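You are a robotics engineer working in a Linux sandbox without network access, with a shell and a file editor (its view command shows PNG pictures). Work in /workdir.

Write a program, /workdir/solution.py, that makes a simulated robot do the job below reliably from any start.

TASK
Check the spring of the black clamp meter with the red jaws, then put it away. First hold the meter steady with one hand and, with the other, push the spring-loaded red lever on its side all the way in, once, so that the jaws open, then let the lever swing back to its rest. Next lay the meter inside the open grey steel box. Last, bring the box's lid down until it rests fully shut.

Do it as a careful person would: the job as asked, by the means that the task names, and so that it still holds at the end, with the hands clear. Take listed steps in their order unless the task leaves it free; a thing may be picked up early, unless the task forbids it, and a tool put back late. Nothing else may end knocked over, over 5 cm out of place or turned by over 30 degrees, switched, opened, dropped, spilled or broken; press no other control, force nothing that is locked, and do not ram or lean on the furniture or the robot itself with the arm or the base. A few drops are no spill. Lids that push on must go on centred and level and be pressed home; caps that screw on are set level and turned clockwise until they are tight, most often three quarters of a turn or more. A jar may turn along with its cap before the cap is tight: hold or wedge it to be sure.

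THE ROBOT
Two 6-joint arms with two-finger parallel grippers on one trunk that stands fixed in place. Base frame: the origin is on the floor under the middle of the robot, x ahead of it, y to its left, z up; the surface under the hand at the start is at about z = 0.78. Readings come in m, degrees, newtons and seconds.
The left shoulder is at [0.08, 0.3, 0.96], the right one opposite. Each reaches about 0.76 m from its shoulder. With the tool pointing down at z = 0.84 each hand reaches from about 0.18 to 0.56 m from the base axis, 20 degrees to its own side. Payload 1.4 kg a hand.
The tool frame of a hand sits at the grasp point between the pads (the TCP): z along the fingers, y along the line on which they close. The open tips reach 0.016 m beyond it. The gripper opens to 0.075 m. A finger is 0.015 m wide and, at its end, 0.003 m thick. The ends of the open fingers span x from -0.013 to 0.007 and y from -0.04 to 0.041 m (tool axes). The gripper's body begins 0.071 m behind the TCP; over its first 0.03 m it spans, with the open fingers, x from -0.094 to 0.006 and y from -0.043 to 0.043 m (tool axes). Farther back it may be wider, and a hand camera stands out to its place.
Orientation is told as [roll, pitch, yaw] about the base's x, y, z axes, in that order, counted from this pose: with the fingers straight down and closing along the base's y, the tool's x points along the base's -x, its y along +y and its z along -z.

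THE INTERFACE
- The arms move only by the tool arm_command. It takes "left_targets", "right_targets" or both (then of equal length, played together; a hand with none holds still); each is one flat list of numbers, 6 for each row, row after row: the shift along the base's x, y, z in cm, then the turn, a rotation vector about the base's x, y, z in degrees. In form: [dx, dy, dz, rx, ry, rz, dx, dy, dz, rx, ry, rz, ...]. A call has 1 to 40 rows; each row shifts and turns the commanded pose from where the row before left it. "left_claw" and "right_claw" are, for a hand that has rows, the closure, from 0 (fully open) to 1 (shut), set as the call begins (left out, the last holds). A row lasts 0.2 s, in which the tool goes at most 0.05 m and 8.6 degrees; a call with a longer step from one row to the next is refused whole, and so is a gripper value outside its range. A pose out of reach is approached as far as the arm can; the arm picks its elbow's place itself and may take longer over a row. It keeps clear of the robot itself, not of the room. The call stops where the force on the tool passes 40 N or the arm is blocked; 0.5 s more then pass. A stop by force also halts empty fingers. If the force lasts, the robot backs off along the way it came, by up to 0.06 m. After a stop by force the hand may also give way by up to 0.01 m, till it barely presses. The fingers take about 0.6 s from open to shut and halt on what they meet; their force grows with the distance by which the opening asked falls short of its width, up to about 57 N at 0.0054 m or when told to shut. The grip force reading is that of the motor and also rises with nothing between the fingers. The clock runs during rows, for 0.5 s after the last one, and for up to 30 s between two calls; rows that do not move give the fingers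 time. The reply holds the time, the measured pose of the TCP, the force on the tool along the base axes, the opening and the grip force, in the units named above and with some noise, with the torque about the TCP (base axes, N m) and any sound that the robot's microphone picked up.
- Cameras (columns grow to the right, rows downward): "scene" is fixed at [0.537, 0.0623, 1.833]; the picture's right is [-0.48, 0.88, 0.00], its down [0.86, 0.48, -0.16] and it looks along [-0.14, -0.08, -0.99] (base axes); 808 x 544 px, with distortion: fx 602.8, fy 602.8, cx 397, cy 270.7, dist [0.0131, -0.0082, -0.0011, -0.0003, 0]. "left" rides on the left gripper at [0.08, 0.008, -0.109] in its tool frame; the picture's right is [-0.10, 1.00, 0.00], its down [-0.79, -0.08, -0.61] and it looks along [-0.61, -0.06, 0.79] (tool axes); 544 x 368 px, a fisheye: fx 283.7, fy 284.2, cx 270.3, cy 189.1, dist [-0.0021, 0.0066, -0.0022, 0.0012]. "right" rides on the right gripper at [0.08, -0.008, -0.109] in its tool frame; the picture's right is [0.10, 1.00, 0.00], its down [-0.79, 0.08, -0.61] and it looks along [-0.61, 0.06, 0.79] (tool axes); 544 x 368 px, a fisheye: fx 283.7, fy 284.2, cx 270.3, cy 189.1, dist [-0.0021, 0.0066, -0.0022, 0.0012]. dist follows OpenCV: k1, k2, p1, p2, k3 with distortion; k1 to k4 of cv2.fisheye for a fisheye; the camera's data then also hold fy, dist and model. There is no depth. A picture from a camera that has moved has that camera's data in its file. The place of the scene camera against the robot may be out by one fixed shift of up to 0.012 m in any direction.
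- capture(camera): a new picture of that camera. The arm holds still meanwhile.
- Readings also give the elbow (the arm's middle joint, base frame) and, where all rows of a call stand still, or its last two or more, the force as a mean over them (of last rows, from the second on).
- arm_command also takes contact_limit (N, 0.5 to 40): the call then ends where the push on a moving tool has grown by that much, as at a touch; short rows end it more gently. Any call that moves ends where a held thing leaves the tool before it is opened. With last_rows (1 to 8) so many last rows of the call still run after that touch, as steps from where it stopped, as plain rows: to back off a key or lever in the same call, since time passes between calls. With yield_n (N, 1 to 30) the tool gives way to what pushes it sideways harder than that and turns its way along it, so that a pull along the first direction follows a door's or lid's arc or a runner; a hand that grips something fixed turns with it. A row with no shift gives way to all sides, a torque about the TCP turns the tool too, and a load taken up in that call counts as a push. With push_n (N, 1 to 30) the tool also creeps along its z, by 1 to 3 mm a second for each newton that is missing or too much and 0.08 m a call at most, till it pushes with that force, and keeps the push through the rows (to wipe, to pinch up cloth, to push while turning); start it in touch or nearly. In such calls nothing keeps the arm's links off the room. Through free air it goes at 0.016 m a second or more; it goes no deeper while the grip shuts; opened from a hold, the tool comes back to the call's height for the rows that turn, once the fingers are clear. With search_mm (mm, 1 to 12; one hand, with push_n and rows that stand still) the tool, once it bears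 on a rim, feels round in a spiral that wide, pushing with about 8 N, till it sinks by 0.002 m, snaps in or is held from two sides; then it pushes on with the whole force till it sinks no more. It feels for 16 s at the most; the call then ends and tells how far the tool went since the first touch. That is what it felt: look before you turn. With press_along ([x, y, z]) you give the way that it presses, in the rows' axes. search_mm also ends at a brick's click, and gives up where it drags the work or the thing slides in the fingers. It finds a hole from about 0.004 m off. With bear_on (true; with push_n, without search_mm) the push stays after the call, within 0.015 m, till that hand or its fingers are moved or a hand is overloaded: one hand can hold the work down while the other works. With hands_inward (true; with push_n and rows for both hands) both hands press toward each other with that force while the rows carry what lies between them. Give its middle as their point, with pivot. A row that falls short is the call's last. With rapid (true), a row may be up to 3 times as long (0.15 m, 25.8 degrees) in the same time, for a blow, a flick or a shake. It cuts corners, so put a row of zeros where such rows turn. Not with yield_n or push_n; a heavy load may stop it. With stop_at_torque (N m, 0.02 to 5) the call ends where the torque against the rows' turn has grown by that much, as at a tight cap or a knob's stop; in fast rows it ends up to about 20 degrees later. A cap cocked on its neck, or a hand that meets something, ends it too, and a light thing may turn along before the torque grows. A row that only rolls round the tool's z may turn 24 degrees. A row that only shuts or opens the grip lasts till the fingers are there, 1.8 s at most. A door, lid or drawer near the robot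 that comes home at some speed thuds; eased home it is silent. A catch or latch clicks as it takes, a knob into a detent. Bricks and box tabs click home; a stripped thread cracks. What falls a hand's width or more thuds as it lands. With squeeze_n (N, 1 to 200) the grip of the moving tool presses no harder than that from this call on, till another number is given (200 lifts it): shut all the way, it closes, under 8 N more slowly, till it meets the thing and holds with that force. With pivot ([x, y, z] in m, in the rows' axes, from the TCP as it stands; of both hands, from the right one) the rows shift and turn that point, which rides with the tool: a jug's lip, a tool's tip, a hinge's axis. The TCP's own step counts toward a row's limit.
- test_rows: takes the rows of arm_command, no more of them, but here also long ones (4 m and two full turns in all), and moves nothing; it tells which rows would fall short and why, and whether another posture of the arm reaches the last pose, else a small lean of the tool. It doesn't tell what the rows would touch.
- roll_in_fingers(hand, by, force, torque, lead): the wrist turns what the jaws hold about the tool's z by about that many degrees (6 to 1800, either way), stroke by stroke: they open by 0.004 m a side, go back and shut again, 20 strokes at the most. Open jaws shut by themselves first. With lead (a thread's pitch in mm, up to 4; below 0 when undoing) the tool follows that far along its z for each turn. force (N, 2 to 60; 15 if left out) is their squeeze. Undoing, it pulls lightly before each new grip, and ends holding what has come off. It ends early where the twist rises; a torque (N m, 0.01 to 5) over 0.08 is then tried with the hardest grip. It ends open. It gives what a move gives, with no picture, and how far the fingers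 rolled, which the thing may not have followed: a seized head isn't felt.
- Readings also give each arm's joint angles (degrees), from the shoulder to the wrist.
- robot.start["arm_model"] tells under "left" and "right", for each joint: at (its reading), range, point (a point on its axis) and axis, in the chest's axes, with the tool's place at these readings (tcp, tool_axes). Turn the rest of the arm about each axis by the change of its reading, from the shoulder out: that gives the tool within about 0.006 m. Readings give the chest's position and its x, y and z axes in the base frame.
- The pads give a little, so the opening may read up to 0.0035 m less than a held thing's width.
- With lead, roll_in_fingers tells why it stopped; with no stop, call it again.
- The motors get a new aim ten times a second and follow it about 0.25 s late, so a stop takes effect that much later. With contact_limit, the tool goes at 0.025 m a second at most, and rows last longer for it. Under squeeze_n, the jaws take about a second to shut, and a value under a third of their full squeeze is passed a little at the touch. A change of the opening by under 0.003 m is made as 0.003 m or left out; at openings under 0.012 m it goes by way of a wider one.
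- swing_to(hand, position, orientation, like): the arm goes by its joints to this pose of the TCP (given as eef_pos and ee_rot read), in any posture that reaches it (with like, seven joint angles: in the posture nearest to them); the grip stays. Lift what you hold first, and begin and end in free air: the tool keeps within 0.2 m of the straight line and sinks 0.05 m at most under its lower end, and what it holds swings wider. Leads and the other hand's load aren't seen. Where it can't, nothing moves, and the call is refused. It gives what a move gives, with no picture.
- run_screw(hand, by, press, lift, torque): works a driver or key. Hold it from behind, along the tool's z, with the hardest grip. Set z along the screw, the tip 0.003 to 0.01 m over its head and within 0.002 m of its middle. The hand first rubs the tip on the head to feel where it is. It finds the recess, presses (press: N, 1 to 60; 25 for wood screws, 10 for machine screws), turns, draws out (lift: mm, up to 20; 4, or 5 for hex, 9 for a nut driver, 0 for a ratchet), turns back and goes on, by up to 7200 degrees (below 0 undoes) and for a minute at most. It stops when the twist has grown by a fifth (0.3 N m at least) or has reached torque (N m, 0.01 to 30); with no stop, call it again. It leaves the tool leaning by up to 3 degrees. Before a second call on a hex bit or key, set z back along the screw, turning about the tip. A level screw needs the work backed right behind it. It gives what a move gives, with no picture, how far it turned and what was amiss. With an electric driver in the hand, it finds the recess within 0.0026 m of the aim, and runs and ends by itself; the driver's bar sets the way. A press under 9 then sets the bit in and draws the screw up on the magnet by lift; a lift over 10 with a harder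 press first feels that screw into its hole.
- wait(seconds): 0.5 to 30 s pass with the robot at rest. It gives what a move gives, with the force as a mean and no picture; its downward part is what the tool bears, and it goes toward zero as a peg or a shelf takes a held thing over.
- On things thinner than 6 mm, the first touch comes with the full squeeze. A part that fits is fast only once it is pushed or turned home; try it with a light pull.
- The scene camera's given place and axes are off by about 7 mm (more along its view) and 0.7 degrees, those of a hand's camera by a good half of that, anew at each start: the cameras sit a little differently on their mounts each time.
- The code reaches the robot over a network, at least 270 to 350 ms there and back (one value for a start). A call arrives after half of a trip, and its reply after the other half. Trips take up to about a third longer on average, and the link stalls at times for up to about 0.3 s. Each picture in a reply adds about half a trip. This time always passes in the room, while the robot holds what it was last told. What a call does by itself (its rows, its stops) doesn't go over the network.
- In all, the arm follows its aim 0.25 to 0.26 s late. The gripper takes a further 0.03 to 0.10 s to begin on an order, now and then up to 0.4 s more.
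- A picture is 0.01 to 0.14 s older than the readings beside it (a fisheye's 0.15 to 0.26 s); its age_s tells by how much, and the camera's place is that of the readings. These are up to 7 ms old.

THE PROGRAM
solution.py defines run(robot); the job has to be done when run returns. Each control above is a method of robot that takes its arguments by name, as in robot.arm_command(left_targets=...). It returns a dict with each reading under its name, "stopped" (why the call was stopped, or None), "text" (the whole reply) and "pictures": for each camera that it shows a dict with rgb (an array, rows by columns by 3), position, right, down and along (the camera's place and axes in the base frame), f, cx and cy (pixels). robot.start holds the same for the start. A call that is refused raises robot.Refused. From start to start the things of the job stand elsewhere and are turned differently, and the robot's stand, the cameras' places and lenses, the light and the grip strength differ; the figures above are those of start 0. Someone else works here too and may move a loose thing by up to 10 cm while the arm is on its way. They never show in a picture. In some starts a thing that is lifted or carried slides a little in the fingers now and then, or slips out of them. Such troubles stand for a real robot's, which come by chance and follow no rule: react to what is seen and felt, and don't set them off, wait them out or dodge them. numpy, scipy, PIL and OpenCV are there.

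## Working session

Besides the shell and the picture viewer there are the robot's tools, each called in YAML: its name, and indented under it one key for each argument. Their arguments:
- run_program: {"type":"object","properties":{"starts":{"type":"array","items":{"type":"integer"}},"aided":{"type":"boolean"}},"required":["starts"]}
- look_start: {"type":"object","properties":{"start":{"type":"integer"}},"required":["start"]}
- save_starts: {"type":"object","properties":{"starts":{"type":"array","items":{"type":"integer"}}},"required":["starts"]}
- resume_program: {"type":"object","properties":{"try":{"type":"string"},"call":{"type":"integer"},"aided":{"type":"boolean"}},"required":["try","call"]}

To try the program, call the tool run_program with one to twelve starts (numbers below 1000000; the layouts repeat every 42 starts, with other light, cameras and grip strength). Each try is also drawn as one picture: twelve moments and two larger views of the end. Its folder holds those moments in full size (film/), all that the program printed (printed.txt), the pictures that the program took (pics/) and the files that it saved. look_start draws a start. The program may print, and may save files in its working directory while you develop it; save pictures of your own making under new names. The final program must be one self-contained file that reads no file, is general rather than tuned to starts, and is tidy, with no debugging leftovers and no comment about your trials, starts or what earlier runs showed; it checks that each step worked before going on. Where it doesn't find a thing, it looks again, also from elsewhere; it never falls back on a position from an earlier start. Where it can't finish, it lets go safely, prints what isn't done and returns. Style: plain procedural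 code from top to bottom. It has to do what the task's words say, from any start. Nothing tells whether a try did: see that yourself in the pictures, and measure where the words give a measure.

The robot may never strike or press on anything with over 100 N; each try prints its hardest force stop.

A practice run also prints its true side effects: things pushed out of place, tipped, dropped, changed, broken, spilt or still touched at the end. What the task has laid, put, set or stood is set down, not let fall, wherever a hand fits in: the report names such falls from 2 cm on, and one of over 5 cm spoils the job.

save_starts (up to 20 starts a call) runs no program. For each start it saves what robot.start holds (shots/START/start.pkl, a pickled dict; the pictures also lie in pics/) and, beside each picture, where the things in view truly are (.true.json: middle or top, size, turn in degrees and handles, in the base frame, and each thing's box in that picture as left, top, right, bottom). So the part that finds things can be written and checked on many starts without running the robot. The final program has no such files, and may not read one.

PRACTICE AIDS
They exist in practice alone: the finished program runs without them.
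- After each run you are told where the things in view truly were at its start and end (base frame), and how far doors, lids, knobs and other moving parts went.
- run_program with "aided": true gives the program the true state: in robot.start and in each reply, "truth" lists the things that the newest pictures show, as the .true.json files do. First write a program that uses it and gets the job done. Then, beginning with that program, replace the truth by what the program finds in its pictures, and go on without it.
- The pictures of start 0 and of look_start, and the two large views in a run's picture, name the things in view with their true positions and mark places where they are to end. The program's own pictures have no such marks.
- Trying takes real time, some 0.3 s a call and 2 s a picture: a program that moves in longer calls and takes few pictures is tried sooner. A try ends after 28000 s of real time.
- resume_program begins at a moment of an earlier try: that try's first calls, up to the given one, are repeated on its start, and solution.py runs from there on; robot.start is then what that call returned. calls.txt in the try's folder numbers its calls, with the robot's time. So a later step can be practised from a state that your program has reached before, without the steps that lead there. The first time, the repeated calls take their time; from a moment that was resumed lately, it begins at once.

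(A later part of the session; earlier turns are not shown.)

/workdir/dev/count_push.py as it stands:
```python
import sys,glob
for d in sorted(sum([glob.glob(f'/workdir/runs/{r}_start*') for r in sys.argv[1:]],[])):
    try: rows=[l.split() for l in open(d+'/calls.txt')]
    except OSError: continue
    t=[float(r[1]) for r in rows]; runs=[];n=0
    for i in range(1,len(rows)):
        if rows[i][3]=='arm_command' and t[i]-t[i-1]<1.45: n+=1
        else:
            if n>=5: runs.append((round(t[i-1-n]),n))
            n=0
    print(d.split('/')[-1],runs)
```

View /workdir/runs/069_start527/film.png

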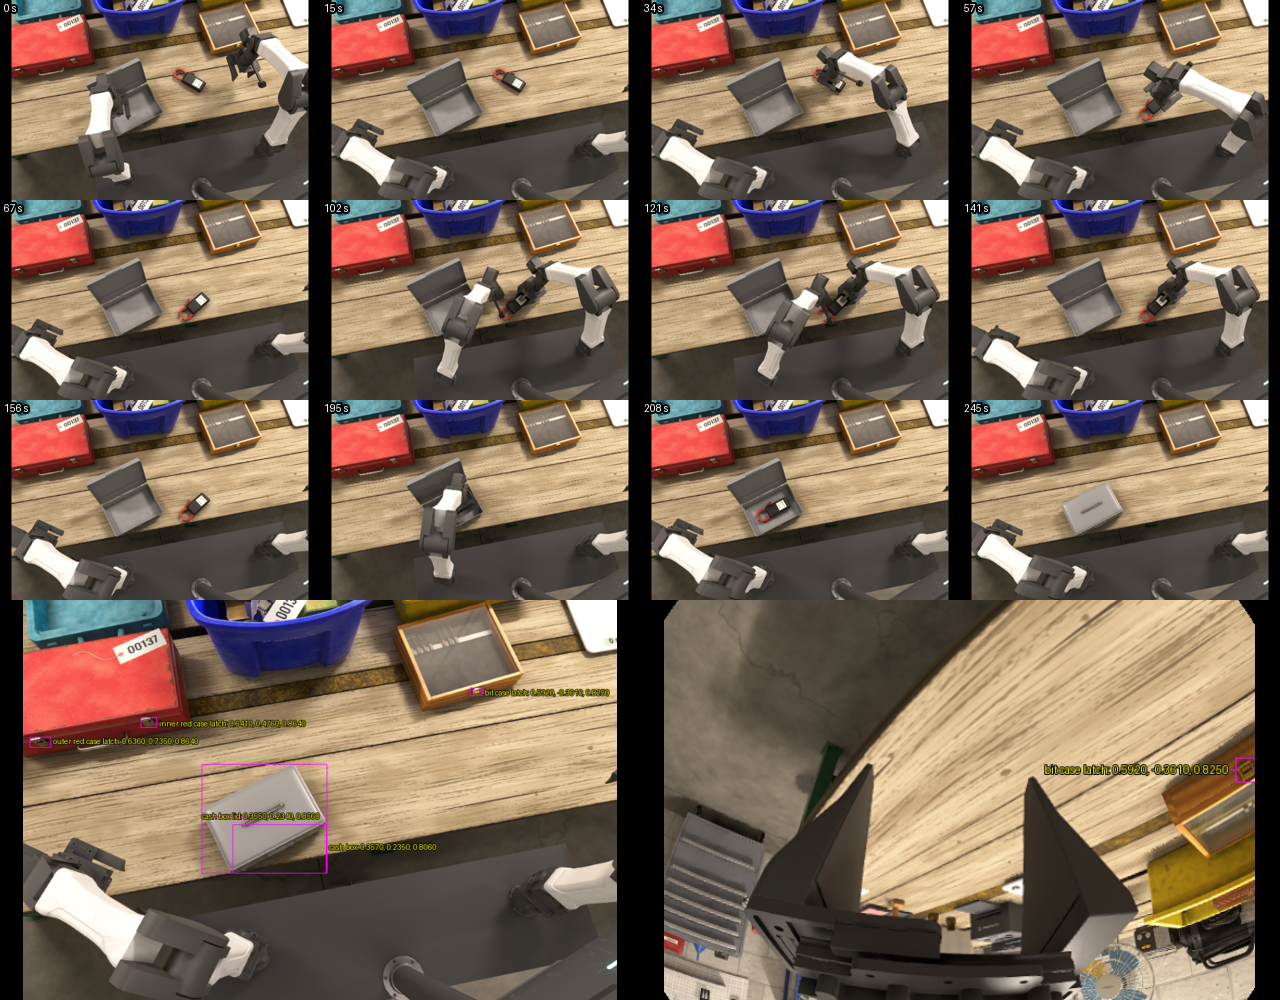

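run_program:
  starts: [624,625,626,2001,3117,4242,5555,70003,81234,99991,123457,654321]

```text
start 624: the program ran to its end; ended at 291 s after 143 calls; force stops 0; side effects: none; picture: runs/070_start624/film.png
truly, at the start (base frame, m): clamp meter middle [0.493, -0.18, 0.795], turned -141.0 degrees; clamp meter jaw lever middle [0.44, -0.188, 0.795], turned to -0.0 degrees (shut 0.0, open 24.0); cash box top [0.461, 0.146, 0.784], turned -100.0 degrees; cash box lid middle [0.589, 0.124, 0.914], turned to 105.0 degrees (shut 0.0, open 105.0); cash box middle [0.461, 0.146, 0.806], turned -100.0 degrees; bit case latch middle [0.692, -0.361, 0.825], turned to -0.0 degrees (shut 0.0, open 100.0); inner red case latch middle [0.741, 0.476, 0.864], turned to 0.0 degrees (shut 0.0, open 110.0); bit case lid middle [0.814, -0.347, 0.835], turned to -0.0 degrees (shut 0.0, open 100.0); wooden bit case middle [0.81, -0.348, 0.804], turned -83.0 degrees
truly, at the end (base frame, m): clamp meter middle [0.457, 0.144, 0.799], turned 80.0 degrees; clamp meter jaw lever middle [0.491, 0.185, 0.799], turned to -0.0 degrees (shut 0.0, open 24.0); cash box top [0.461, 0.146, 0.784], turned -100.0 degrees; cash box lid middle [0.459, 0.146, 0.856], turned to -0.0 degrees (shut 0.0, open 105.0)
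truly, parts that move: clamp meter jaw lever turns from 0 (shut) to 24 (open) degrees: -0 at the start, -0 to 24 on the way, -0 at the end; cash box lid turns from 0 (shut) to 105 (open) degrees: 105 at the start, -0 to 105 on the way, -0 at the end; bit case latch turns from 0 (shut) to 100 (open) degrees: -0 at the start, -0 to -0 on the way, -0 at the end; inner red case latch turns from 0 (shut) to 110 (open) degrees: 0 at the start, 0 to 0 on the way, 0 at the end; bit case lid turns from 0 (shut) to 100 (open) degrees: -0 at the start, -0 to -0 on the way, -0 at the end; carton end flap turns from -70 (shut) to 40 (open) degrees: -0.1 at the start, -0.1 to -0.1 on the way, -0.1 at the end; carton bottom flap turns from -100 (shut) to 30 (open) degrees: 0.1 at the start, 0.1 to 0.1 on the way, 0.1 at the end
Done: the spring is checked and the meter is shut in the box.

start 625: the program ran to its end; ended at 273 s after 131 calls; force stops 0; side effects: none; picture: runs/070_start625/film.png
truly, at the start (base frame, m): clamp meter middle [0.357, -0.211, 0.795], turned 58.0 degrees; clamp meter jaw lever middle [0.404, -0.186, 0.795], turned to -0.0 degrees (shut 0.0, open 24.0); cash box top [0.512, 0.093, 0.784], turned -24.0 degrees; cash box lid middle [0.566, 0.211, 0.914], turned to 105.0 degrees (shut 0.0, open 105.0); bit case latch middle [0.642, -0.461, 0.825], turned to -0.0 degrees (shut 0.0, open 100.0); cash box middle [0.512, 0.093, 0.806], turned -24.0 degrees; inner red case latch middle [0.691, 0.376, 0.864], turned to 0.0 degrees (shut 0.0, open 110.0); bit case lid middle [0.764, -0.447, 0.835], turned to -0.0 degrees (shut 0.0, open 100.0); wooden bit case middle [0.76, -0.448, 0.804], turned -83.0 degrees; grinding point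 middle [0.813, -0.33, 0.813], turned -84.0 degrees; grinding point middle [0.815, -0.348, 0.813], turned -83.0 degrees; grinding point middle [0.818, -0.366, 0.813], turned -83.0 degrees; grinding point middle [0.82, -0.384, 0.813], turned -83.0 degrees
truly, at the end (base frame, m): clamp meter middle [0.513, 0.099, 0.799], turned -24.0 degrees; cash box lid middle [0.511, 0.091, 0.856], turned to -0.0 degrees (shut 0.0, open 105.0); bit case latch middle [0.642, -0.461, 0.825], turned to -0.0 degrees (shut 0.0, open 100.0)
truly, parts that move: clamp meter jaw lever turns from 0 (shut) to 24 (open) degrees: -0 at the start, -0 to 24 on the way, -0 at the end; cash box lid turns from 0 (shut) to 105 (open) degrees: 105 at the start, -0 to 105 on the way, -0 at the end; bit case latch turns from 0 (shut) to 100 (open) degrees: -0 at the start, -0 to -0 on the way, -0 at the end; inner red case latch turns from 0 (shut) to 110 (open) degrees: 0 at the start, 0 to 0 on the way, 0 at the end; bit case lid turns from 0 (shut) to 100 (open) degrees: -0 at the start, -0 to -0 on the way, -0 at the end; carton end flap turns from -70 (shut) to 40 (open) degrees: -0.1 at the start, -0.1 to -0.1 on the way, -0.1 at the end; carton bottom flap turns from -100 (shut) to 30 (open) degrees: 0.1 at the start, 0.1 to 0.1 on the way, 0.1 at the end; red case lid turns from 0 (shut) to 100 (open) degrees: -0 at the start, -0 to -0 on the way, -0 at the end
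Setback: the meter is not where it was expected
Done: the spring is checked and the meter is shut in the box.

start 626: the program ran to its end; ended at 407 s after 196 calls; force stops 0; side effects: none; picture: runs/070_start626/film.png
truly, at the start (base frame, m): clamp meter middle [0.468, -0.286, 0.795], turned -84.0 degrees; clamp meter jaw lever middle [0.446, -0.334, 0.795], turned to -0.0 degrees (shut 0.0, open 24.0); cash box top [0.53, -0.002, 0.784], turned -179.0 degrees; cash box lid middle [0.532, -0.132, 0.914], turned to 105.0 degrees (shut 0.0, open 105.0); cash box middle [0.53, -0.002, 0.806], turned -179.0 degrees; bit case latch middle [0.692, -0.461, 0.825], turned to -0.0 degrees (shut 0.0, open 100.0); inner red case latch middle [0.741, 0.376, 0.864], turned to 0.0 degrees (shut 0.0, open 110.0); bit case lid middle [0.814, -0.447, 0.835], turned to -0.0 degrees (shut 0.0, open 100.0); wooden bit case middle [0.81, -0.448, 0.804], turned -83.0 degrees
truly, at the end (base frame, m): clamp meter middle [0.528, 0.003, 0.799], turned 1.0 degrees; clamp meter jaw lever middle [0.574, -0.023, 0.799], turned to -0.0 degrees (shut 0.0, open 24.0); cash box lid middle [0.53, 0.0, 0.856], turned to -0.0 degrees (shut 0.0, open 105.0)
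truly, parts that move: clamp meter jaw lever turns from 0 (shut) to 24 (open) degrees: -0 at the start, -0 to 24 on the way, -0 at the end; cash box lid turns from 0 (shut) to 105 (open) degrees: 105 at the start, -0 to 105 on the way, -0 at the end; bit case latch turns from 0 (shut) to 100 (open) degrees: -0 at the start, -0 to -0 on the way, -0 at the end; inner red case latch turns from 0 (shut) to 110 (open) degrees: 0 at the start, 0 to 0 on the way, 0 at the end; bit case lid turns from 0 (shut) to 100 (open) degrees: -0 at the start, -0 to -0 on the way, -0 at the end; carton end flap turns from -70 (shut) to 40 (open) degrees: -0.1 at the start, -0.1 to -0.1 on the way, -0.1 at the end
Setback: the robot stopped (stopped in row 12 (right hand): the held thing left the tool; the commanded pose is now the measured one)
Done: the spring is checked and the meter is shut in the box.

start 2001: the program ran to its end; ended at 273 s after 128 calls; force stops 0; side effects: none; picture: runs/070_start2001/film.png
truly, at the start (base frame, m): clamp meter middle [0.55, -0.214, 0.795], turned -59.0 degrees; clamp meter jaw lever middle [0.551, -0.267, 0.795], turned to -0.0 degrees (shut 0.0, open 24.0); cash box top [0.552, 0.168, 0.784], turned 5.0 degrees; cash box lid middle [0.542, 0.298, 0.914], turned to 105.0 degrees (shut 0.0, open 105.0); cash box middle [0.552, 0.168, 0.806], turned 5.0 degrees; bit case latch middle [0.692, -0.461, 0.825], turned to -0.0 degrees (shut 0.0, open 100.0); inner red case latch middle [0.741, 0.376, 0.864], turned to 0.0 degrees (shut 0.0, open 110.0); bit case lid middle [0.814, -0.447, 0.835], turned to -0.0 degrees (shut 0.0, open 100.0)
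truly, at the end (base frame, m): clamp meter middle [0.551, 0.173, 0.799], turned 5.0 degrees; cash box lid middle [0.552, 0.166, 0.856], turned to -0.0 degrees (shut 0.0, open 105.0)
truly, parts that move: clamp meter jaw lever turns from 0 (shut) to 24 (open) degrees: -0 at the start, -0 to 24 on the way, -0 at the end; cash box lid turns from 0 (shut) to 105 (open) degrees: 105 at the start, -0 to 105 on the way, -0 at the end; bit case latch turns from 0 (shut) to 100 (open) degrees: -0 at the start, -0 to -0 on the way, -0 at the end; inner red case latch turns from 0 (shut) to 110 (open) degrees: 0 at the start, 0 to 0 on the way, 0 at the end; bit case lid turns from 0 (shut) to 100 (open) degrees: -0 at the start, -0 to -0 on the way, -0 at the end
Setback: the meter is not where it was
Done: the spring is checked and the meter is shut in the box.

start 3117: the program ran to its end; ended at 283 s after 136 calls; force stops 0; side effects: none; picture: runs/070_start3117/film.png
truly, at the start (base frame, m): clamp meter middle [0.456, -0.132, 0.795], turned 92.0 degrees; clamp meter jaw lever middle [0.48, -0.085, 0.795], turned to -0.0 degrees (shut 0.0, open 24.0); cash box top [0.488, 0.172, 0.784], turned 78.0 degrees; cash box lid middle [0.361, 0.2, 0.914], turned to 105.0 degrees (shut 0.0, open 105.0); cash box middle [0.488, 0.172, 0.806], turned 78.0 degrees; bit case latch middle [0.692, -0.261, 0.825], turned to -0.0 degrees (shut 0.0, open 100.0); inner red case latch middle [0.741, 0.576, 0.864], turned to 0.0 degrees (shut 0.0, open 110.0); bit case lid middle [0.814, -0.247, 0.835], turned to -0.0 degrees (shut 0.0, open 100.0); wooden bit case middle [0.81, -0.248, 0.804], turned -83.0 degrees
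truly, at the end (base frame, m): clamp meter middle [0.488, 0.17, 0.799], turned -102.0 degrees; clamp meter jaw lever middle [0.452, 0.131, 0.799], turned to -0.0 degrees (shut 0.0, open 24.0); cash box lid middle [0.49, 0.171, 0.856], turned to -0.0 degrees (shut 0.0, open 105.0)
truly, parts that move: clamp meter jaw lever turns from 0 (shut) to 24 (open) degrees: -0 at the start, -0 to 24 on the way, -0 at the end; cash box lid turns from 0 (shut) to 105 (open) degrees: 105 at the start, -0 to 105 on the way, -0 at the end; bit case latch turns from 0 (shut) to 100 (open) degrees: -0 at the start, -0 to -0 on the way, -0 at the end; inner red case latch turns from 0 (shut) to 110 (open) degrees: 0 at the start, 0 to 0 on the way, 0 at the end; bit case lid turns from 0 (shut) to 100 (open) degrees: -0 at the start, -0 to -0 on the way, -0 at the end
Setback: the meter is not where it was
Done: the spring is checked and the meter is shut in the box.

start 4242: the program ran to its end; ended at 302 s after 146 calls; force stops 0; side effects: none; picture: runs/070_start4242/film.png
truly, at the start (base frame, m): clamp meter middle [0.496, -0.248, 0.795], turned 83.0 degrees; clamp meter jaw lever middle [0.527, -0.206, 0.795], turned to -0.0 degrees (shut 0.0, open 24.0); cash box top [0.568, 0.152, 0.784], turned 89.0 degrees; cash box lid middle [0.438, 0.155, 0.914], turned to 105.0 degrees (shut 0.0, open 105.0); cash box middle [0.568, 0.152, 0.806], turned 89.0 degrees; bit case latch middle [0.692, -0.411, 0.825], turned to -0.0 degrees (shut 0.0, open 100.0); bit case lid middle [0.814, -0.397, 0.835], turned to -0.0 degrees (shut 0.0, open 100.0); wooden bit case middle [0.81, -0.398, 0.804], turned -83.0 degrees
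truly, at the end (base frame, m): clamp meter middle [0.586, 0.152, 0.799], turned -92.0 degrees; clamp meter jaw lever middle [0.558, 0.107, 0.799], turned to -0.0 degrees (shut 0.0, open 24.0); cash box lid middle [0.57, 0.152, 0.856], turned to -0.0 degrees (shut 0.0, open 105.0)
truly, parts that move: clamp meter jaw lever turns from 0 (shut) to 24 (open) degrees: -0 at the start, -0 to 24 on the way, -0 at the end; cash box lid turns from 0 (shut) to 105 (open) degrees: 105 at the start, -0 to 105 on the way, -0 at the end; bit case latch turns from 0 (shut) to 100 (open) degrees: -0 at the start, -0 to -0 on the way, -0 at the end; bit case lid turns from 0 (shut) to 100 (open) degrees: -0 at the start, -0 to -0 on the way, -0 at the end; left blue parts box latch turns from 0 (shut) to 100 (open) degrees: -0 at the start, -0 to -0 on the way, -0 at the end; right blue parts box latch turns from 0 (shut) to 100 (open) degrees: -0 at the start, -0 to -0 on the way, -0 at the end; red case lid turns from 0 (shut) to 100 (open) degrees: -0 at the start, -0 to -0 on the way, -0 at the end; inner red case latch turns from 0 (shut) to 110 (open) degrees: 0 at the start, 0 to 0 on the way, 0 at the end
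Setback: the meter is not where it was
Done: the spring is checked and the meter is shut in the box.

start 5555: the program ran to its end; ended at 234 s after 115 calls; force stops 0; side effects: none; picture: runs/070_start5555/film.png
truly, at the start (base frame, m): clamp meter middle [0.373, -0.166, 0.795], turned 60.0 degrees; clamp meter jaw lever middle [0.419, -0.139, 0.795], turned to -0.0 degrees (shut 0.0, open 24.0); cash box top [0.41, 0.076, 0.784], turned -101.0 degrees; cash box lid middle [0.538, 0.051, 0.914], turned to 105.0 degrees (shut 0.0, open 105.0); cash box middle [0.41, 0.076, 0.806], turned -101.0 degrees; bit case latch middle [0.642, -0.461, 0.825], turned to -0.0 degrees (shut 0.0, open 100.0); inner red case latch middle [0.691, 0.376, 0.864], turned to 0.0 degrees (shut 0.0, open 110.0); bit case lid middle [0.764, -0.447, 0.835], turned to -0.0 degrees (shut 0.0, open 100.0); wooden bit case middle [0.76, -0.448, 0.804], turned -83.0 degrees; grinding point middle [0.813, -0.33, 0.813], turned -84.0 degrees; grinding point middle [0.815, -0.348, 0.813], turned -83.0 degrees; grinding point middle [0.818, -0.366, 0.813], turned -83.0 degrees; outer red case latch middle [0.686, 0.635, 0.864], turned to 0.0 degrees (shut 0.0, open 110.0)
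truly, at the end (base frame, m): clamp meter middle [0.408, 0.076, 0.799], turned 80.0 degrees; clamp meter jaw lever middle [0.442, 0.116, 0.799], turned to -0.0 degrees (shut 0.0, open 24.0); cash box top [0.412, 0.077, 0.784], turned -100.0 degrees; cash box lid middle [0.41, 0.078, 0.856], turned to -0.0 degrees (shut 0.0, open 105.0); bit case latch middle [0.642, -0.461, 0.825], turned to -0.0 degrees (shut 0.0, open 100.0)
truly, parts that move: clamp meter jaw lever turns from 0 (shut) to 24 (open) degrees: -0 at the start, -0 to 24 on the way, -0 at the end; cash box lid turns from 0 (shut) to 105 (open) degrees: 105 at the start, -0 to 105 on the way, -0 at the end; bit case latch turns from 0 (shut) to 100 (open) degrees: -0 at the start, -0 to -0 on the way, -0 at the end; inner red case latch turns from 0 (shut) to 110 (open) degrees: 0 at the start, 0 to 0 on the way, 0 at the end; bit case lid turns from 0 (shut) to 100 (open) degrees: -0 at the start, -0 to -0 on the way, -0 at the end; outer red case latch turns from 0 (shut) to 110 (open) degrees: 0 at the start, 0 to 0 on the way, 0 at the end; carton end flap turns from -70 (shut) to 40 (open) degrees: -0.1 at the start, -0.1 to -0.1 on the way, -0.1 at the end; carton bottom flap turns from -100 (shut) to 30 (open) degrees: 0.1 at the start, 0.1 to 0.1 on the way, 0.1 at the end
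Done: the spring is checked and the meter is shut in the box.

start 70003: the program ran to its end; ended at 315 s after 155 calls; force stops 0; side effects: none; picture: runs/070_start70003/film.png
truly, at the start (base frame, m): clamp meter middle [0.516, -0.164, 0.795], turned -51.0 degrees; clamp meter jaw lever middle [0.524, -0.217, 0.795], turned to -0.0 degrees (shut 0.0, open 24.0); cash box top [0.564, 0.174, 0.784], turned -114.0 degrees; cash box lid middle [0.683, 0.12, 0.914], turned to 105.0 degrees (shut 0.0, open 105.0); cash box middle [0.564, 0.174, 0.806], turned -114.0 degrees; bit case latch middle [0.792, -0.361, 0.825], turned to -0.0 degrees (shut 0.0, open 100.0)
truly, at the end (base frame, m): clamp meter middle [0.564, 0.175, 0.799], turned 56.0 degrees; cash box top [0.564, 0.174, 0.784], turned -114.0 degrees; cash box lid middle [0.562, 0.175, 0.856], turned to -0.0 degrees (shut 0.0, open 105.0)
truly, parts that move: clamp meter jaw lever turns from 0 (shut) to 24 (open) degrees: -0 at the start, -0 to 22.2 on the way, -0 at the end; cash box lid turns from 0 (shut) to 105 (open) degrees: 105 at the start, -0 to 105 on the way, -0 at the end; bit case latch turns from 0 (shut) to 100 (open) degrees: -0 at the start, -0 to -0 on the way, -0 at the end; bit case lid turns from 0 (shut) to 100 (open) degrees: -0 at the start, -0 to -0 on the way, -0 at the end; carton end flap turns from -70 (shut) to 40 (open) degrees: -0.1 at the start, -0.1 to -0.1 on the way, -0.1 at the end; carton bottom flap turns from -100 (shut) to 30 (open) degrees: 0.1 at the start, 0.1 to 0.1 on the way, 0.1 at the end; carton top flap turns from -60 (shut) to 65 (open) degrees: 0 at the start, 0 to 0 on the way, 0 at the end
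Setback: the meter is not where it was expected
Done: the spring is checked and the meter is shut in the box.

start 81234: the program ran to its end; ended at 417 s after 203 calls; force stops 0; side effects: none; picture: runs/070_start81234/film.png
truly, at the start (base frame, m): clamp meter middle [0.504, -0.084, 0.795], turned 116.0 degrees; clamp meter jaw lever middle [0.508, -0.031, 0.795], turned to -0.0 degrees (shut 0.0, open 24.0); cash box top [0.409, 0.216, 0.784], turned -34.0 degrees; cash box lid middle [0.482, 0.324, 0.914], turned to 105.0 degrees (shut 0.0, open 105.0); cash box middle [0.409, 0.216, 0.806], turned -34.0 degrees; bit case latch middle [0.642, -0.361, 0.825], turned to -0.0 degrees (shut 0.0, open 100.0); bit case lid middle [0.764, -0.347, 0.835], turned to -0.0 degrees (shut 0.0, open 100.0); wooden bit case middle [0.76, -0.348, 0.804], turned -83.0 degrees; grinding point middle [0.813, -0.23, 0.813], turned -84.0 degrees; inner red case latch middle [0.691, 0.476, 0.864], turned to 0.0 degrees (shut 0.0, open 110.0)
truly, at the end (base frame, m): cash box lid middle [0.408, 0.214, 0.856], turned to -0.0 degrees (shut 0.0, open 105.0); cash box middle [0.409, 0.216, 0.806], turned -34.0 degrees
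truly, parts that move: clamp meter jaw lever turns from 0 (shut) to 24 (open) degrees: -0 at the start, -0 to 24 on the way, -0 at the end; cash box lid turns from 0 (shut) to 105 (open) degrees: 105 at the start, -0 to 105 on the way, -0 at the end; bit case latch turns from 0 (shut) to 100 (open) degrees: -0 at the start, -0 to -0 on the way, -0 at the end; bit case lid turns from 0 (shut) to 100 (open) degrees: -0 at the start, -0 to -0 on the way, -0 at the end; inner red case latch turns from 0 (shut) to 110 (open) degrees: 0 at the start, 0 to 0 on the way, 0 at the end
Setback: the robot stopped (stopped in row 4 (left hand): the held thing left the tool; the commanded pose is now the measured one)
Setback: the robot stopped (stopped in row 11 (left hand): the held thing left the tool; the commanded pose is now the measured one)
Setback: the box is not where it was expected
Done: the spring is checked and the meter is shut in the box.

start 99991: the program ran to its end; ended at 322 s after 164 calls; force stops 0; side effects: none; picture: runs/070_start99991/film.png
truly, at the start (base frame, m): clamp meter middle [0.516, -0.164, 0.795], turned -51.0 degrees; clamp meter jaw lever middle [0.524, -0.217, 0.795], turned to -0.0 degrees (shut 0.0, open 24.0); cash box top [0.564, 0.174, 0.784], turned -114.0 degrees; cash box lid middle [0.683, 0.12, 0.914], turned to 105.0 degrees (shut 0.0, open 105.0); cash box middle [0.564, 0.174, 0.806], turned -114.0 degrees; bit case latch middle [0.792, -0.361, 0.825], turned to -0.0 degrees (shut 0.0, open 100.0)
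truly, at the end (base frame, m): clamp meter middle [0.563, 0.175, 0.799], turned 56.0 degrees; clamp meter jaw lever middle [0.61, 0.198, 0.799], turned to -0.0 degrees (shut 0.0, open 24.0); cash box lid middle [0.562, 0.175, 0.856], turned to -0.0 degrees (shut 0.0, open 105.0)
truly, parts that move: clamp meter jaw lever turns from 0 (shut) to 24 (open) degrees: -0 at the start, -0 to 24 on the way, -0 at the end; cash box lid turns from 0 (shut) to 105 (open) degrees: 105 at the start, -0 to 105 on the way, -0 at the end; bit case latch turns from 0 (shut) to 100 (open) degrees: -0 at the start, -0 to -0 on the way, -0 at the end; bit case lid turns from 0 (shut) to 100 (open) degrees: -0 at the start, -0 to -0 on the way, -0 at the end; carton end flap turns from -70 (shut) to 40 (open) degrees: -0.1 at the start, -0.1 to -0.1 on the way, -0.1 at the end; carton bottom flap turns from -100 (shut) to 30 (open) degrees: 0.1 at the start, 0.1 to 0.1 on the way, 0.1 at the end; carton top flap turns from -60 (shut) to 65 (open) degrees: 0 at the start, 0 to 0 on the way, 0 at the end
Setback: the robot stopped (stopped in row 7 (left hand): the held thing left the tool; the commanded pose is now the measured one)
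Setback: the robot stopped (stopped in row 4 (left hand): the held thing left the tool; the commanded pose is now the measured one)
Done: the spring is checked and the meter is shut in the box.

start 123457: the program ran to its end; ended at 255 s after 116 calls; force stops 0; side effects: none; picture: runs/070_start123457/film.png
truly, at the start (base frame, m): clamp meter middle [0.467, -0.144, 0.795], turned 126.0 degrees; clamp meter jaw lever middle [0.462, -0.092, 0.795], turned to -0.0 degrees (shut 0.0, open 24.0); cash box top [0.502, 0.153, 0.784], turned -101.0 degrees; cash box lid middle [0.63, 0.128, 0.914], turned to 105.0 degrees (shut 0.0, open 105.0); cash box middle [0.502, 0.153, 0.806], turned -101.0 degrees; bit case latch middle [0.692, -0.461, 0.825], turned to -0.0 degrees (shut 0.0, open 100.0); inner red case latch middle [0.741, 0.376, 0.864], turned to 0.0 degrees (shut 0.0, open 110.0); bit case lid middle [0.814, -0.447, 0.835], turned to -0.0 degrees (shut 0.0, open 100.0)
truly, at the end (base frame, m): clamp meter middle [0.501, 0.158, 0.799], turned 79.0 degrees; clamp meter jaw lever middle [0.536, 0.198, 0.799], turned to -0.0 degrees (shut 0.0, open 24.0); cash box lid middle [0.5, 0.153, 0.856], turned to -0.0 degrees (shut 0.0, open 105.0)
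truly, parts that move: clamp meter jaw lever turns from 0 (shut) to 24 (open) degrees: -0 at the start, -0 to 24 on the way, -0 at the end; cash box lid turns from 0 (shut) to 105 (open) degrees: 105 at the start, -0 to 105 on the way, -0 at the end; bit case latch turns from 0 (shut) to 100 (open) degrees: -0 at the start, -0 to -0 on the way, -0 at the end; inner red case latch turns from 0 (shut) to 110 (open) degrees: 0 at the start, 0 to 0 on the way, 0 at the end; bit case lid turns from 0 (shut) to 100 (open) degrees: -0 at the start, -0 to -0 on the way, -0 at the end
Done: the spring is checked and the meter is shut in the box.

start 654321: the program ran to its end; ended at 304 s after 151 calls; force stops 0; side effects: none; picture: runs/070_start654321/film.png
truly, at the start (base frame, m): clamp meter middle [0.543, -0.211, 0.795], turned -119.0 degrees; clamp meter jaw lever middle [0.498, -0.238, 0.795], turned to -0.0 degrees (shut 0.0, open 24.0); cash box top [0.533, 0.058, 0.784], turned -50.0 degrees; cash box lid middle [0.632, 0.142, 0.914], turned to 105.0 degrees (shut 0.0, open 105.0); cash box middle [0.533, 0.058, 0.806], turned -50.0 degrees; bit case latch middle [0.742, -0.411, 0.825], turned to -0.0 degrees (shut 0.0, open 100.0)
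truly, at the end (base frame, m): clamp meter middle [0.537, 0.062, 0.799], turned -49.0 degrees; cash box lid middle [0.531, 0.057, 0.856], turned to -0.0 degrees (shut 0.0, open 105.0)
truly, parts that move: clamp meter jaw lever turns from 0 (shut) to 24 (open) degrees: -0 at the start, -0 to 24 on the way, -0 at the end; cash box lid turns from 0 (shut) to 105 (open) degrees: 105 at the start, -0 to 105 on the way, -0 at the end; bit case latch turns from 0 (shut) to 100 (open) degrees: -0 at the start, -0 to -0 on the way, -0 at the end; bit case lid turns from 0 (shut) to 100 (open) degrees: -0 at the start, -0 to -0 on the way, -0 at the end; carton end flap turns from -70 (shut) to 40 (open) degrees: -0.1 at the start, -0.1 to -0.1 on the way, -0.1 at the end; carton bottom flap turns from -100 (shut) to 30 (open) degrees: 0.1 at the start, 0.1 to 0.1 on the way, 0.1 at the end; carton top flap turns from -60 (shut) to 65 (open) degrees: 0 at the start, 0 to 0 on the way, 0 at the end
Setback: the meter is not where it was expected
Done: the spring is checked and the meter is shut in the box.
```

View /workdir/runs/070_start81234/film.png

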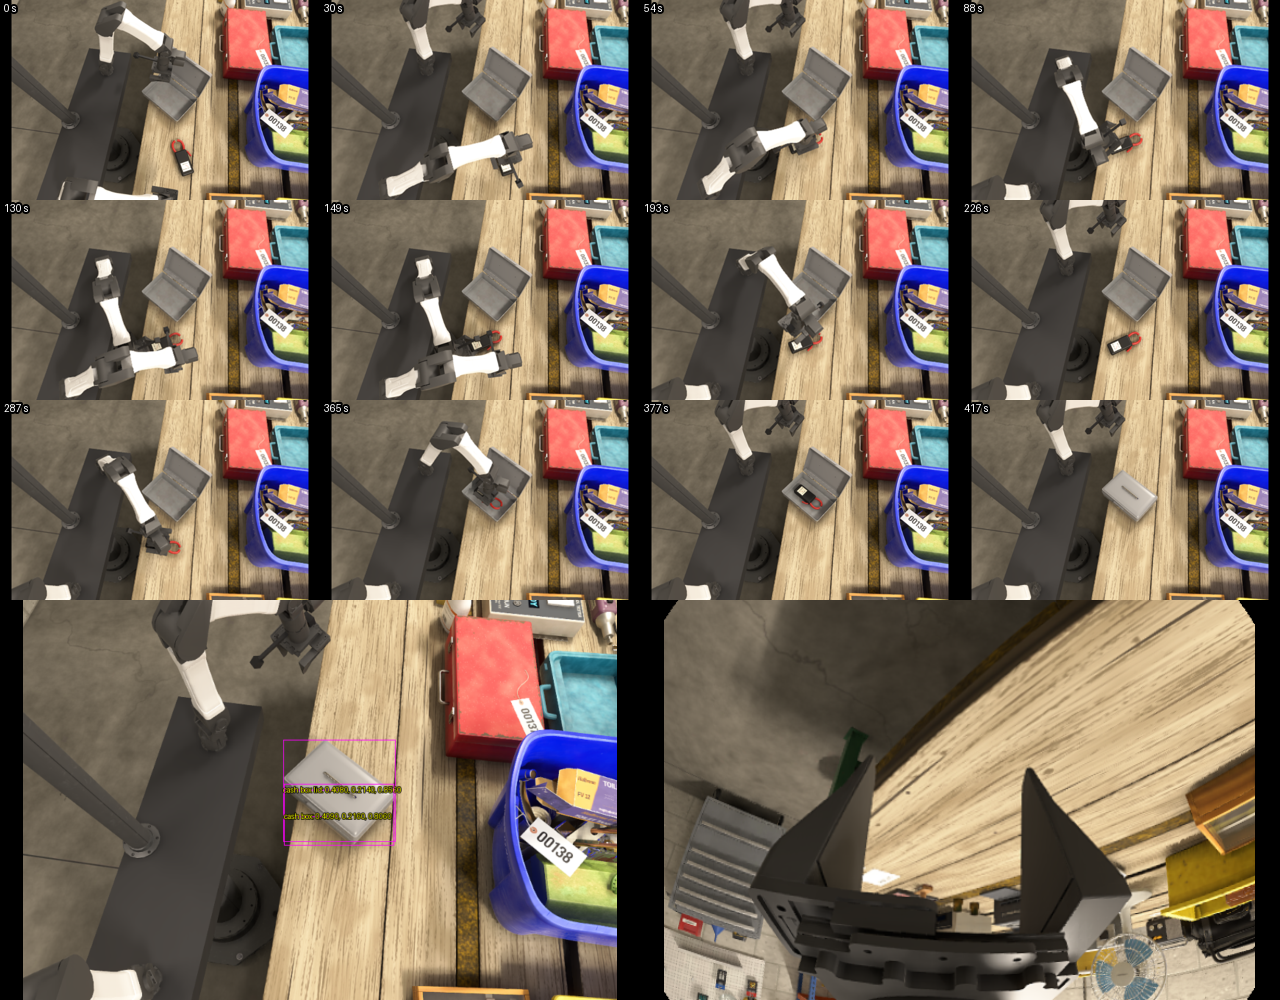

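```bash
cd /workdir; python dev/count_push.py 068 069 070 | tr '\n' ';'; echo; grep -n "FULLY_IN\|NEARLY_IN\|PUSH_FORCES\|FIRST_FORCE\|FIRST_BEND\|HOLD_FORCE\|BENCH_FRICTION" solution.py | head -20; sed -n '/^def lever_angle/,/^def /p' solution.py; cat dev/debug.py | head -60; cat dev/build.py; awk '$1>=70 && $1<=112' runs/070_start70003/calls.txt | tr '\n' ';'; ls runs/070_start70003/pics | grep png | tr '\n' ' '
```

```text
068_start420 [(106, 15)];068_start423 [(94, 10)];068_start424 [(152, 13)];068_start427 [(123, 14)];068_start428 [(98, 15)];068_start430 [(242, 12)];068_start431 [(162, 12)];068_start432 [(110, 15)];068_start434 [(206, 12)];068_start435 [(136, 12)];068_start436 [(94, 14)];069_start522 [(213, 14)];069_start523 [(104, 15)];069_start525 [(114, 16)];069_start526 [(186, 14)];069_start527 [(103, 15)];069_start529 [(114, 16)];069_start531 [(174, 14)];069_start533 [(104, 14)];069_start534 [(107, 15)];069_start536 [(137, 12)];069_start537 [(122, 7), (131, 7)];069_start538 [(96, 11)];070_start123457 [(102, 13)];070_start2001 [(123, 13)];070_start3117 [(130, 15)];070_start4242 [(132, 15)];070_start5555 [(91, 12)];070_start624 [(145, 15)];070_start625 [(128, 12)];070_start626 [(247, 14)];070_start654321 [(106, 10)];070_start70003 [(114, 11)];070_start81234 [(119, 15)];070_start99991 [(102, 11)];
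757:HELD_GAP, HOLD_FORCE, BENCH_FRICTION = 0.06, 10, 4
760:FIRST_FORCE, FIRST_BEND, PUSH_FORCES = 8, 0.04, (11, 14, 17, 20)
761:NEARLY_IN, FULLY_IN = 20, 23
865:        bent = q + PUSH_FORCES[0] * per_newton
873:        back = strain(holder, T, -HOLD_FORCE * UP - (PUSH_FORCES[0] - BENCH_FRICTION) * way[i[j]], T[:, :3, 3])
875:        aiming = np.minimum(arms_apart(holder, holding + back, (q + PUSH_FORCES[1] * per_newton)[j]),
1460:    press({hand: brace(hand) + strain(hand, T, -HOLD_FORCE * UP, T[:3, 3])})
1487:                holder: down + back * max(newtons - BENCH_FRICTION, 0)}
1500:            if force > FIRST_FORCE or apart(aim(pusher), read_tool(pusher))[0] > FIRST_BEND or short < -0.02:
1502:        for most in PUSH_FORCES:
1506:            if short < -0.02 or angles[-1] > FULLY_IN or any(angle > NEARLY_IN for angle in angles[:-1]):
1519:    down = brace(holder) + strain(holder, tool(holder), -HOLD_FORCE * UP, tool(holder)[:3, 3])
1529:    done["checked"] = not all(angle < NEARLY_IN - 2 for angle in push_lever(holder, push, down))
def lever_angle(holder):
    """How far the lever and the jaw on it stand from their rest, by the camera that shows them best; else nan."""
    fits, held = [], tool(holder) @ hands[holder]["load"]
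    for camera, T in ((OTHER[holder], world["meter"]), (holder, held), ("scene", held)):
        view = look(camera)
        fits.append(best_of(locate(view, METER, T, angle, (0.004, 0.004, 0.003, 1.5, 1.5, 2, 5), span=8)
                            for angle in (0, 12, 24)))
    found = max(fits, key=lambda found: found["moving"] * found["match"])
    return found["angle"] if found["moving"] > 8 and found["match"] > 0.45 else np.nan


def lid_angle(hand):
# ================= development only
import pickle,warnings,time,traceback
warnings.simplefilter('ignore')
np.set_printoptions(precision=1,suppress=True,linewidth=200)
def tilt_of(T):
    return np.degrees(np.arccos(np.clip(T[2, 2], -1, 1)))


LOG=[];OUT=open('trace.txt','w')
def say(*a): print(*a,file=OUT,flush=True)
def _err(A,B): return np.round(np.r_[(A[:3,3]-B[:3,3])*1000,spin_of(A@inverse(B))],1)
TRUTH={}
def _truth(r):
    for t in r.get('truth',[]):
        if t['name']=='clamp meter': TRUTH['meter']=shift(*t['centre'])@spin(0,0,t['yaw']);TRUTH['tilt']=t.get('tilt')
        if t['name']=='cash box' and 'centre' in t: TRUTH['box']=shift(*t['centre'][:2],TABLE)@spin(0,0,t['yaw']);TRUTH['btilt']=t.get('tilt')
        if t['name']=='cash box lid': TRUTH['lid']=t['now']
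        if t['name']=='clamp meter jaw lever': TRUTH['lever']=t['now']
def _p(T): return '(%d %d %d y%d)'%(*np.round(1000*T[:3,3]),round(yaw_of(T)))
class Spy:
    def __init__(s,robot): s.r=robot;s.start=robot.start;s.Refused=robot.Refused;s.n=0;_truth(robot.start)
    def __getattr__(s,name):
        def f(**kw):
            state={'world':pickle.dumps(world),'hands':pickle.dumps(hands),'done':dict(done),'shift':dict(offsets),'reading':link['reading']}
            r=getattr(s.r,name)(**kw);s.n+=1;_truth(r)
            keep=dict(r,pictures={c:dict(p,rgb=cv2.imencode('.png',p['rgb'])[1]) for c,p in r.get('pictures',{}).items()})
            state['reading']={k:v for k,v in state['reading'].items() if k!='pictures'}
            LOG.append({'n':s.n,'name':name,'kw':kw,'reply':keep,'truth':dict(TRUTH),**state})
            extra=[l for l in r['text'].split('\n') if l and not any(l.startswith(k) for k in ('t:','left_','right_','chest','left joints','right joints','pic','['))]
            if name=='capture':
                say(s.n,'cap',kw['camera'],*(('lever',TRUTH.get('lever'),'lid',TRUTH.get('lid'),'M',_p(TRUTH['meter']),TRUTH['tilt'],'B',_p(TRUTH['box']),TRUTH['btilt']) if 'meter' in TRUTH and 'box' in TRUTH else ()))
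            else:
                h='left' if 'left_targets' in kw else 'right'
                if 'left_targets' in kw and 'right_targets' in kw: h=min(HANDS,key=lambda k:r[k+'_finger_gap'])
                say(s.n,'t%.0f'%r['t'],h[0],len(kw.get(h+'_targets',[]))//6,r['stopped'] or '',np.array(r[h+'_eef_pos'])*1000,'F',np.array(r[h+'_force']),'gap %.1f'%(1000*r[h+'_finger_gap']),' '.join(extra)[:150])
            return r
        return f
_adopt=adopt
def adopt(hand,offset,twist):
    _adopt(hand,offset,twist)
    say('  adopt',hand,'offset',1000*offset,'twist',twist,'mount %.2f'%hands[hand]['mount_match'])
_locate=locate
def locate(view,model,*a,**k):
    f=_locate(view,model,*a,**k)
    if LOG: LOG[-1].setdefault('fits',[]).append(('meter' if model is METER else 'box' if model is BOX or model is BOX_CLOSE else 'fingers',view['camera'],f))
    return f
_best_of=best_of
def _wrap(name,after):
    inner=globals()[name]
    def f(*a,**k):
        n=len(LOG)
        try: r=inner(*a,**k)
        except Setback as e:
            say('  !!',name,e);raise
        finally:
            for e in LOG[n:] if name in('spot','survey','check_load','lever_angle','lid_angle') else []:
                for kind in('meter','box'):
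                    F=[x[2] for x in e.get('fits',[]) if x[0]==kind]
                    if F:
                        b=_best_of(F);say('  fit',e['n'],kind,'%.2f/%d a%.1f mv%d n%d'%(b['match'],b['points'],b['angle'],b['moving'],len(F)))
"""build.py [RUN:CALL] [extra files]: RUN:CALL embeds the program's state as it was before the next call"""
import glob,sys,pickle,base64
src=''.join(open(f).read() for f in sorted(glob.glob('/workdir/dev/parts/*.py')))
for f in sys.argv[1:]:
    if ':' in f:
        run,n=f.split(':');L=pickle.load(open(glob.glob(f'/workdir/runs/{run}*')[0]+'/log.pkl','rb'))
        e=[e for e in L if e['n']==int(n)+1][0]
        b=base64.b64encode(pickle.dumps((pickle.loads(e['world']),pickle.loads(e['hands']),e['shift'],e.get('done',{}),e['reading'] and {k:v for k,v in e['reading'].items() if k not in('pictures','truth','arm_model')}))).decode()
        src+=f'\nimport pickle,base64\ndef restore_state(robot):\n    w,h,s,d,r=pickle.loads(base64.b64decode({b!r}));world.update(w);done.update(d)\n    for k in h: hands[k].update(h[k])\n    link.update(robot=robot,reading=r);offsets.update(s)\n'
    else: src+='\n'+open('/workdir/dev/'+f).read()
open('/workdir/solution.py','w').write(src.rstrip()+'\n')
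compile(src,'solution.py','exec')
70 134.3 s capture;71 135.0 s capture;72 138.6 s arm_command;73 140.0 s arm_command;74 141.2 s arm_command;75 142.5 s arm_command;76 142.8 s capture;77 143.4 s capture;78 144.1 s capture;79 146.7 s arm_command;80 149.4 s arm_command;81 156.0 s arm_command;82 157.6 s arm_command;83 159.0 s arm_command;84 160.2 s arm_command;85 162.6 s arm_command;86 165.4 s arm_command;87 170.8 s arm_command;88 171.1 s capture;89 171.7 s capture;90 177.5 s arm_command;91 177.9 s capture;92 180.0 s arm_command;93 181.0 s arm_command;94 181.3 s capture;95 184.0 s arm_command;96 184.3 s capture;97 185.9 s arm_command;98 186.9 s arm_command;99 189.0 s arm_command;100 189.3 s capture;101 191.2 s arm_command;102 192.8 s arm_command;103 193.1 s capture;104 198.6 s arm_command;105 199.8 s arm_command;106 200.2 s capture;107 202.0 s arm_command;108 204.0 s arm_command;109 205.3 s arm_command;110 207.7 s arm_command;111 210.4 s arm_command;112 218.9 s arm_command;000_left.png 000_right.png 000_scene.png 001_scene.png 005_scene.png 006_scene.png 009_left.png 012_scene.png 013_scene.png 016_right.png 018_right.png 021_right.png 023_right.png 027_right.png 031_right.png 041_scene.png 042_scene.png 045_right.png 048_right.png 052_right.png 054_right.png 059_left.png 062_left.png 065_left.png 066_left.png 081_left.png 082_right.png 083_scene.png 086_left.png 087_right.png 088_scene.png 094_left.png 095_right.png 096_scene.png 108_scene.png 109_scene.png 111_right.png 115_right.png 117_right.png 121_right.png 125_right.png 128_right.png 137_scene.png 138_scene.png 140_left.png 143_left.png 145_left.png 147_left.png 150_left.png 155_left.png 156_left.png 160_left.png 169_scene.png 170_scene.png 172_right.png 174_right.png 178_right.png 184_scene.png 
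```

```bash
cd /workdir; python - <<'E'
from PIL import Image
d='runs/070_start70003/pics/'
ims=[Image.open(d+n+'.png').convert('RGB').resize((544,368)) for n in ('081_left','086_left','082_right','087_right')]
W=Image.new('RGB',(1088,736))
for i,m in enumerate(ims): W.paste(m,((i%2)*544,(i//2)*368))
W.save('view/push70003.png')
E
cp solution.py dev/solution_v8_final.py; cd dev; python build.py debug.py; grep -l "lever_angle" ../runs/0[56]*/trace.txt | wc -l; grep -h -A0 "push_lever\|lever_angle" ../runs/062*/trace.txt | head -20
```

```text
0
```

View /workdir/view/push70003.png

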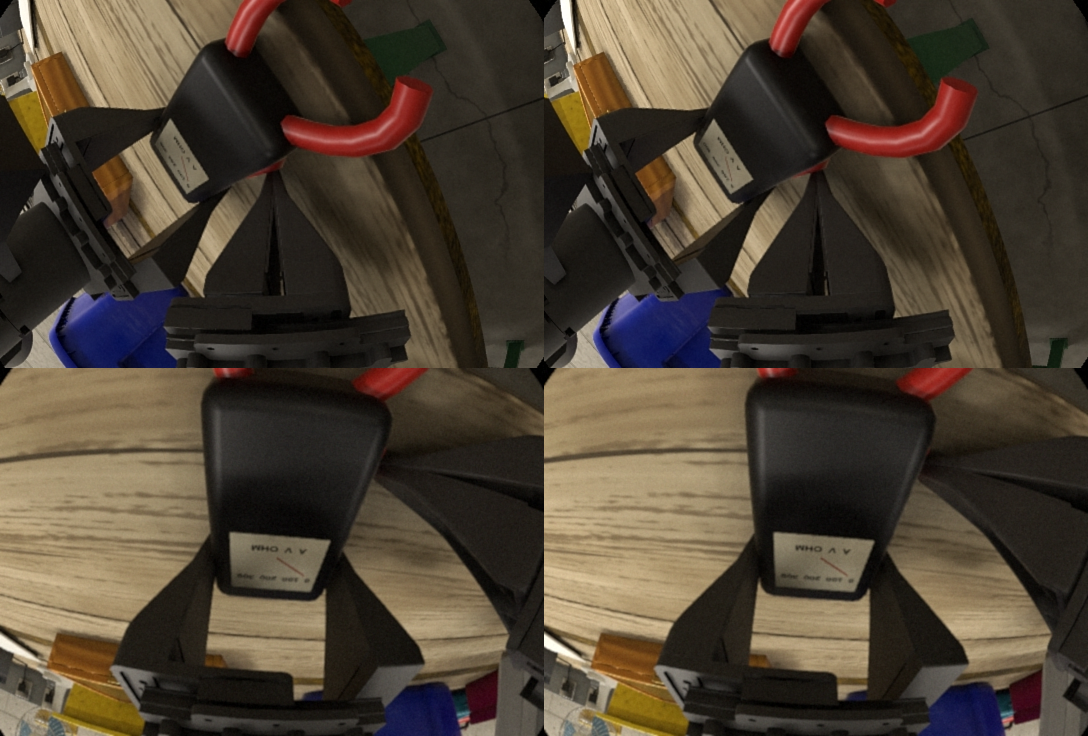

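run_program:
  starts: [70003]
  aided: true

```text
start 70003: the program ran to its end; ended at 450 s after 230 calls; force stops 0; side effects: none; picture: runs/071_start70003/film.png
truly, at the start (base frame, m): clamp meter middle [0.516, -0.164, 0.795], turned -51.0 degrees; clamp meter jaw lever middle [0.524, -0.217, 0.795], turned to -0.0 degrees (shut 0.0, open 24.0); cash box top [0.564, 0.174, 0.784], turned -114.0 degrees; cash box lid middle [0.683, 0.12, 0.914], turned to 105.0 degrees (shut 0.0, open 105.0); cash box middle [0.564, 0.174, 0.806], turned -114.0 degrees; bit case latch middle [0.792, -0.361, 0.825], turned to -0.0 degrees (shut 0.0, open 100.0)
truly, at the end (base frame, m): clamp meter middle [0.565, 0.175, 0.799], turned 55.0 degrees; clamp meter jaw lever middle [0.613, 0.198, 0.799], turned to -0.0 degrees (shut 0.0, open 24.0); cash box top [0.564, 0.175, 0.784], turned -114.0 degrees; cash box lid middle [0.562, 0.176, 0.856], turned to -0.0 degrees (shut 0.0, open 105.0)
truly, parts that move: clamp meter jaw lever turns from 0 (shut) to 24 (open) degrees: -0 at the start, -0 to 24 on the way, -0 at the end; cash box lid turns from 0 (shut) to 105 (open) degrees: 105 at the start, -0 to 105 on the way, -0 at the end; bit case latch turns from 0 (shut) to 100 (open) degrees: -0 at the start, -0 to -0 on the way, -0 at the end; bit case lid turns from 0 (shut) to 100 (open) degrees: -0 at the start, -0 to -0 on the way, -0 at the end; carton end flap turns from -70 (shut) to 40 (open) degrees: -0.1 at the start, -0.1 to -0.1 on the way, -0.1 at the end; carton bottom flap turns from -100 (shut) to 30 (open) degrees: 0.1 at the start, 0.1 to 0.1 on the way, 0.1 at the end; carton top flap turns from -60 (shut) to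 65 (open) degrees: 0 at the start, 0 to 0 on the way, 0 at the end
Setback: the meter is not where it was expected
Note: the robot stopped (stopped in row 2 (left hand): the arm was blocked (arm near the other arm); the commanded pose is now the measured one)
Setback: the lever did not go in
Done: the spring is checked and the meter is shut in the box.
```

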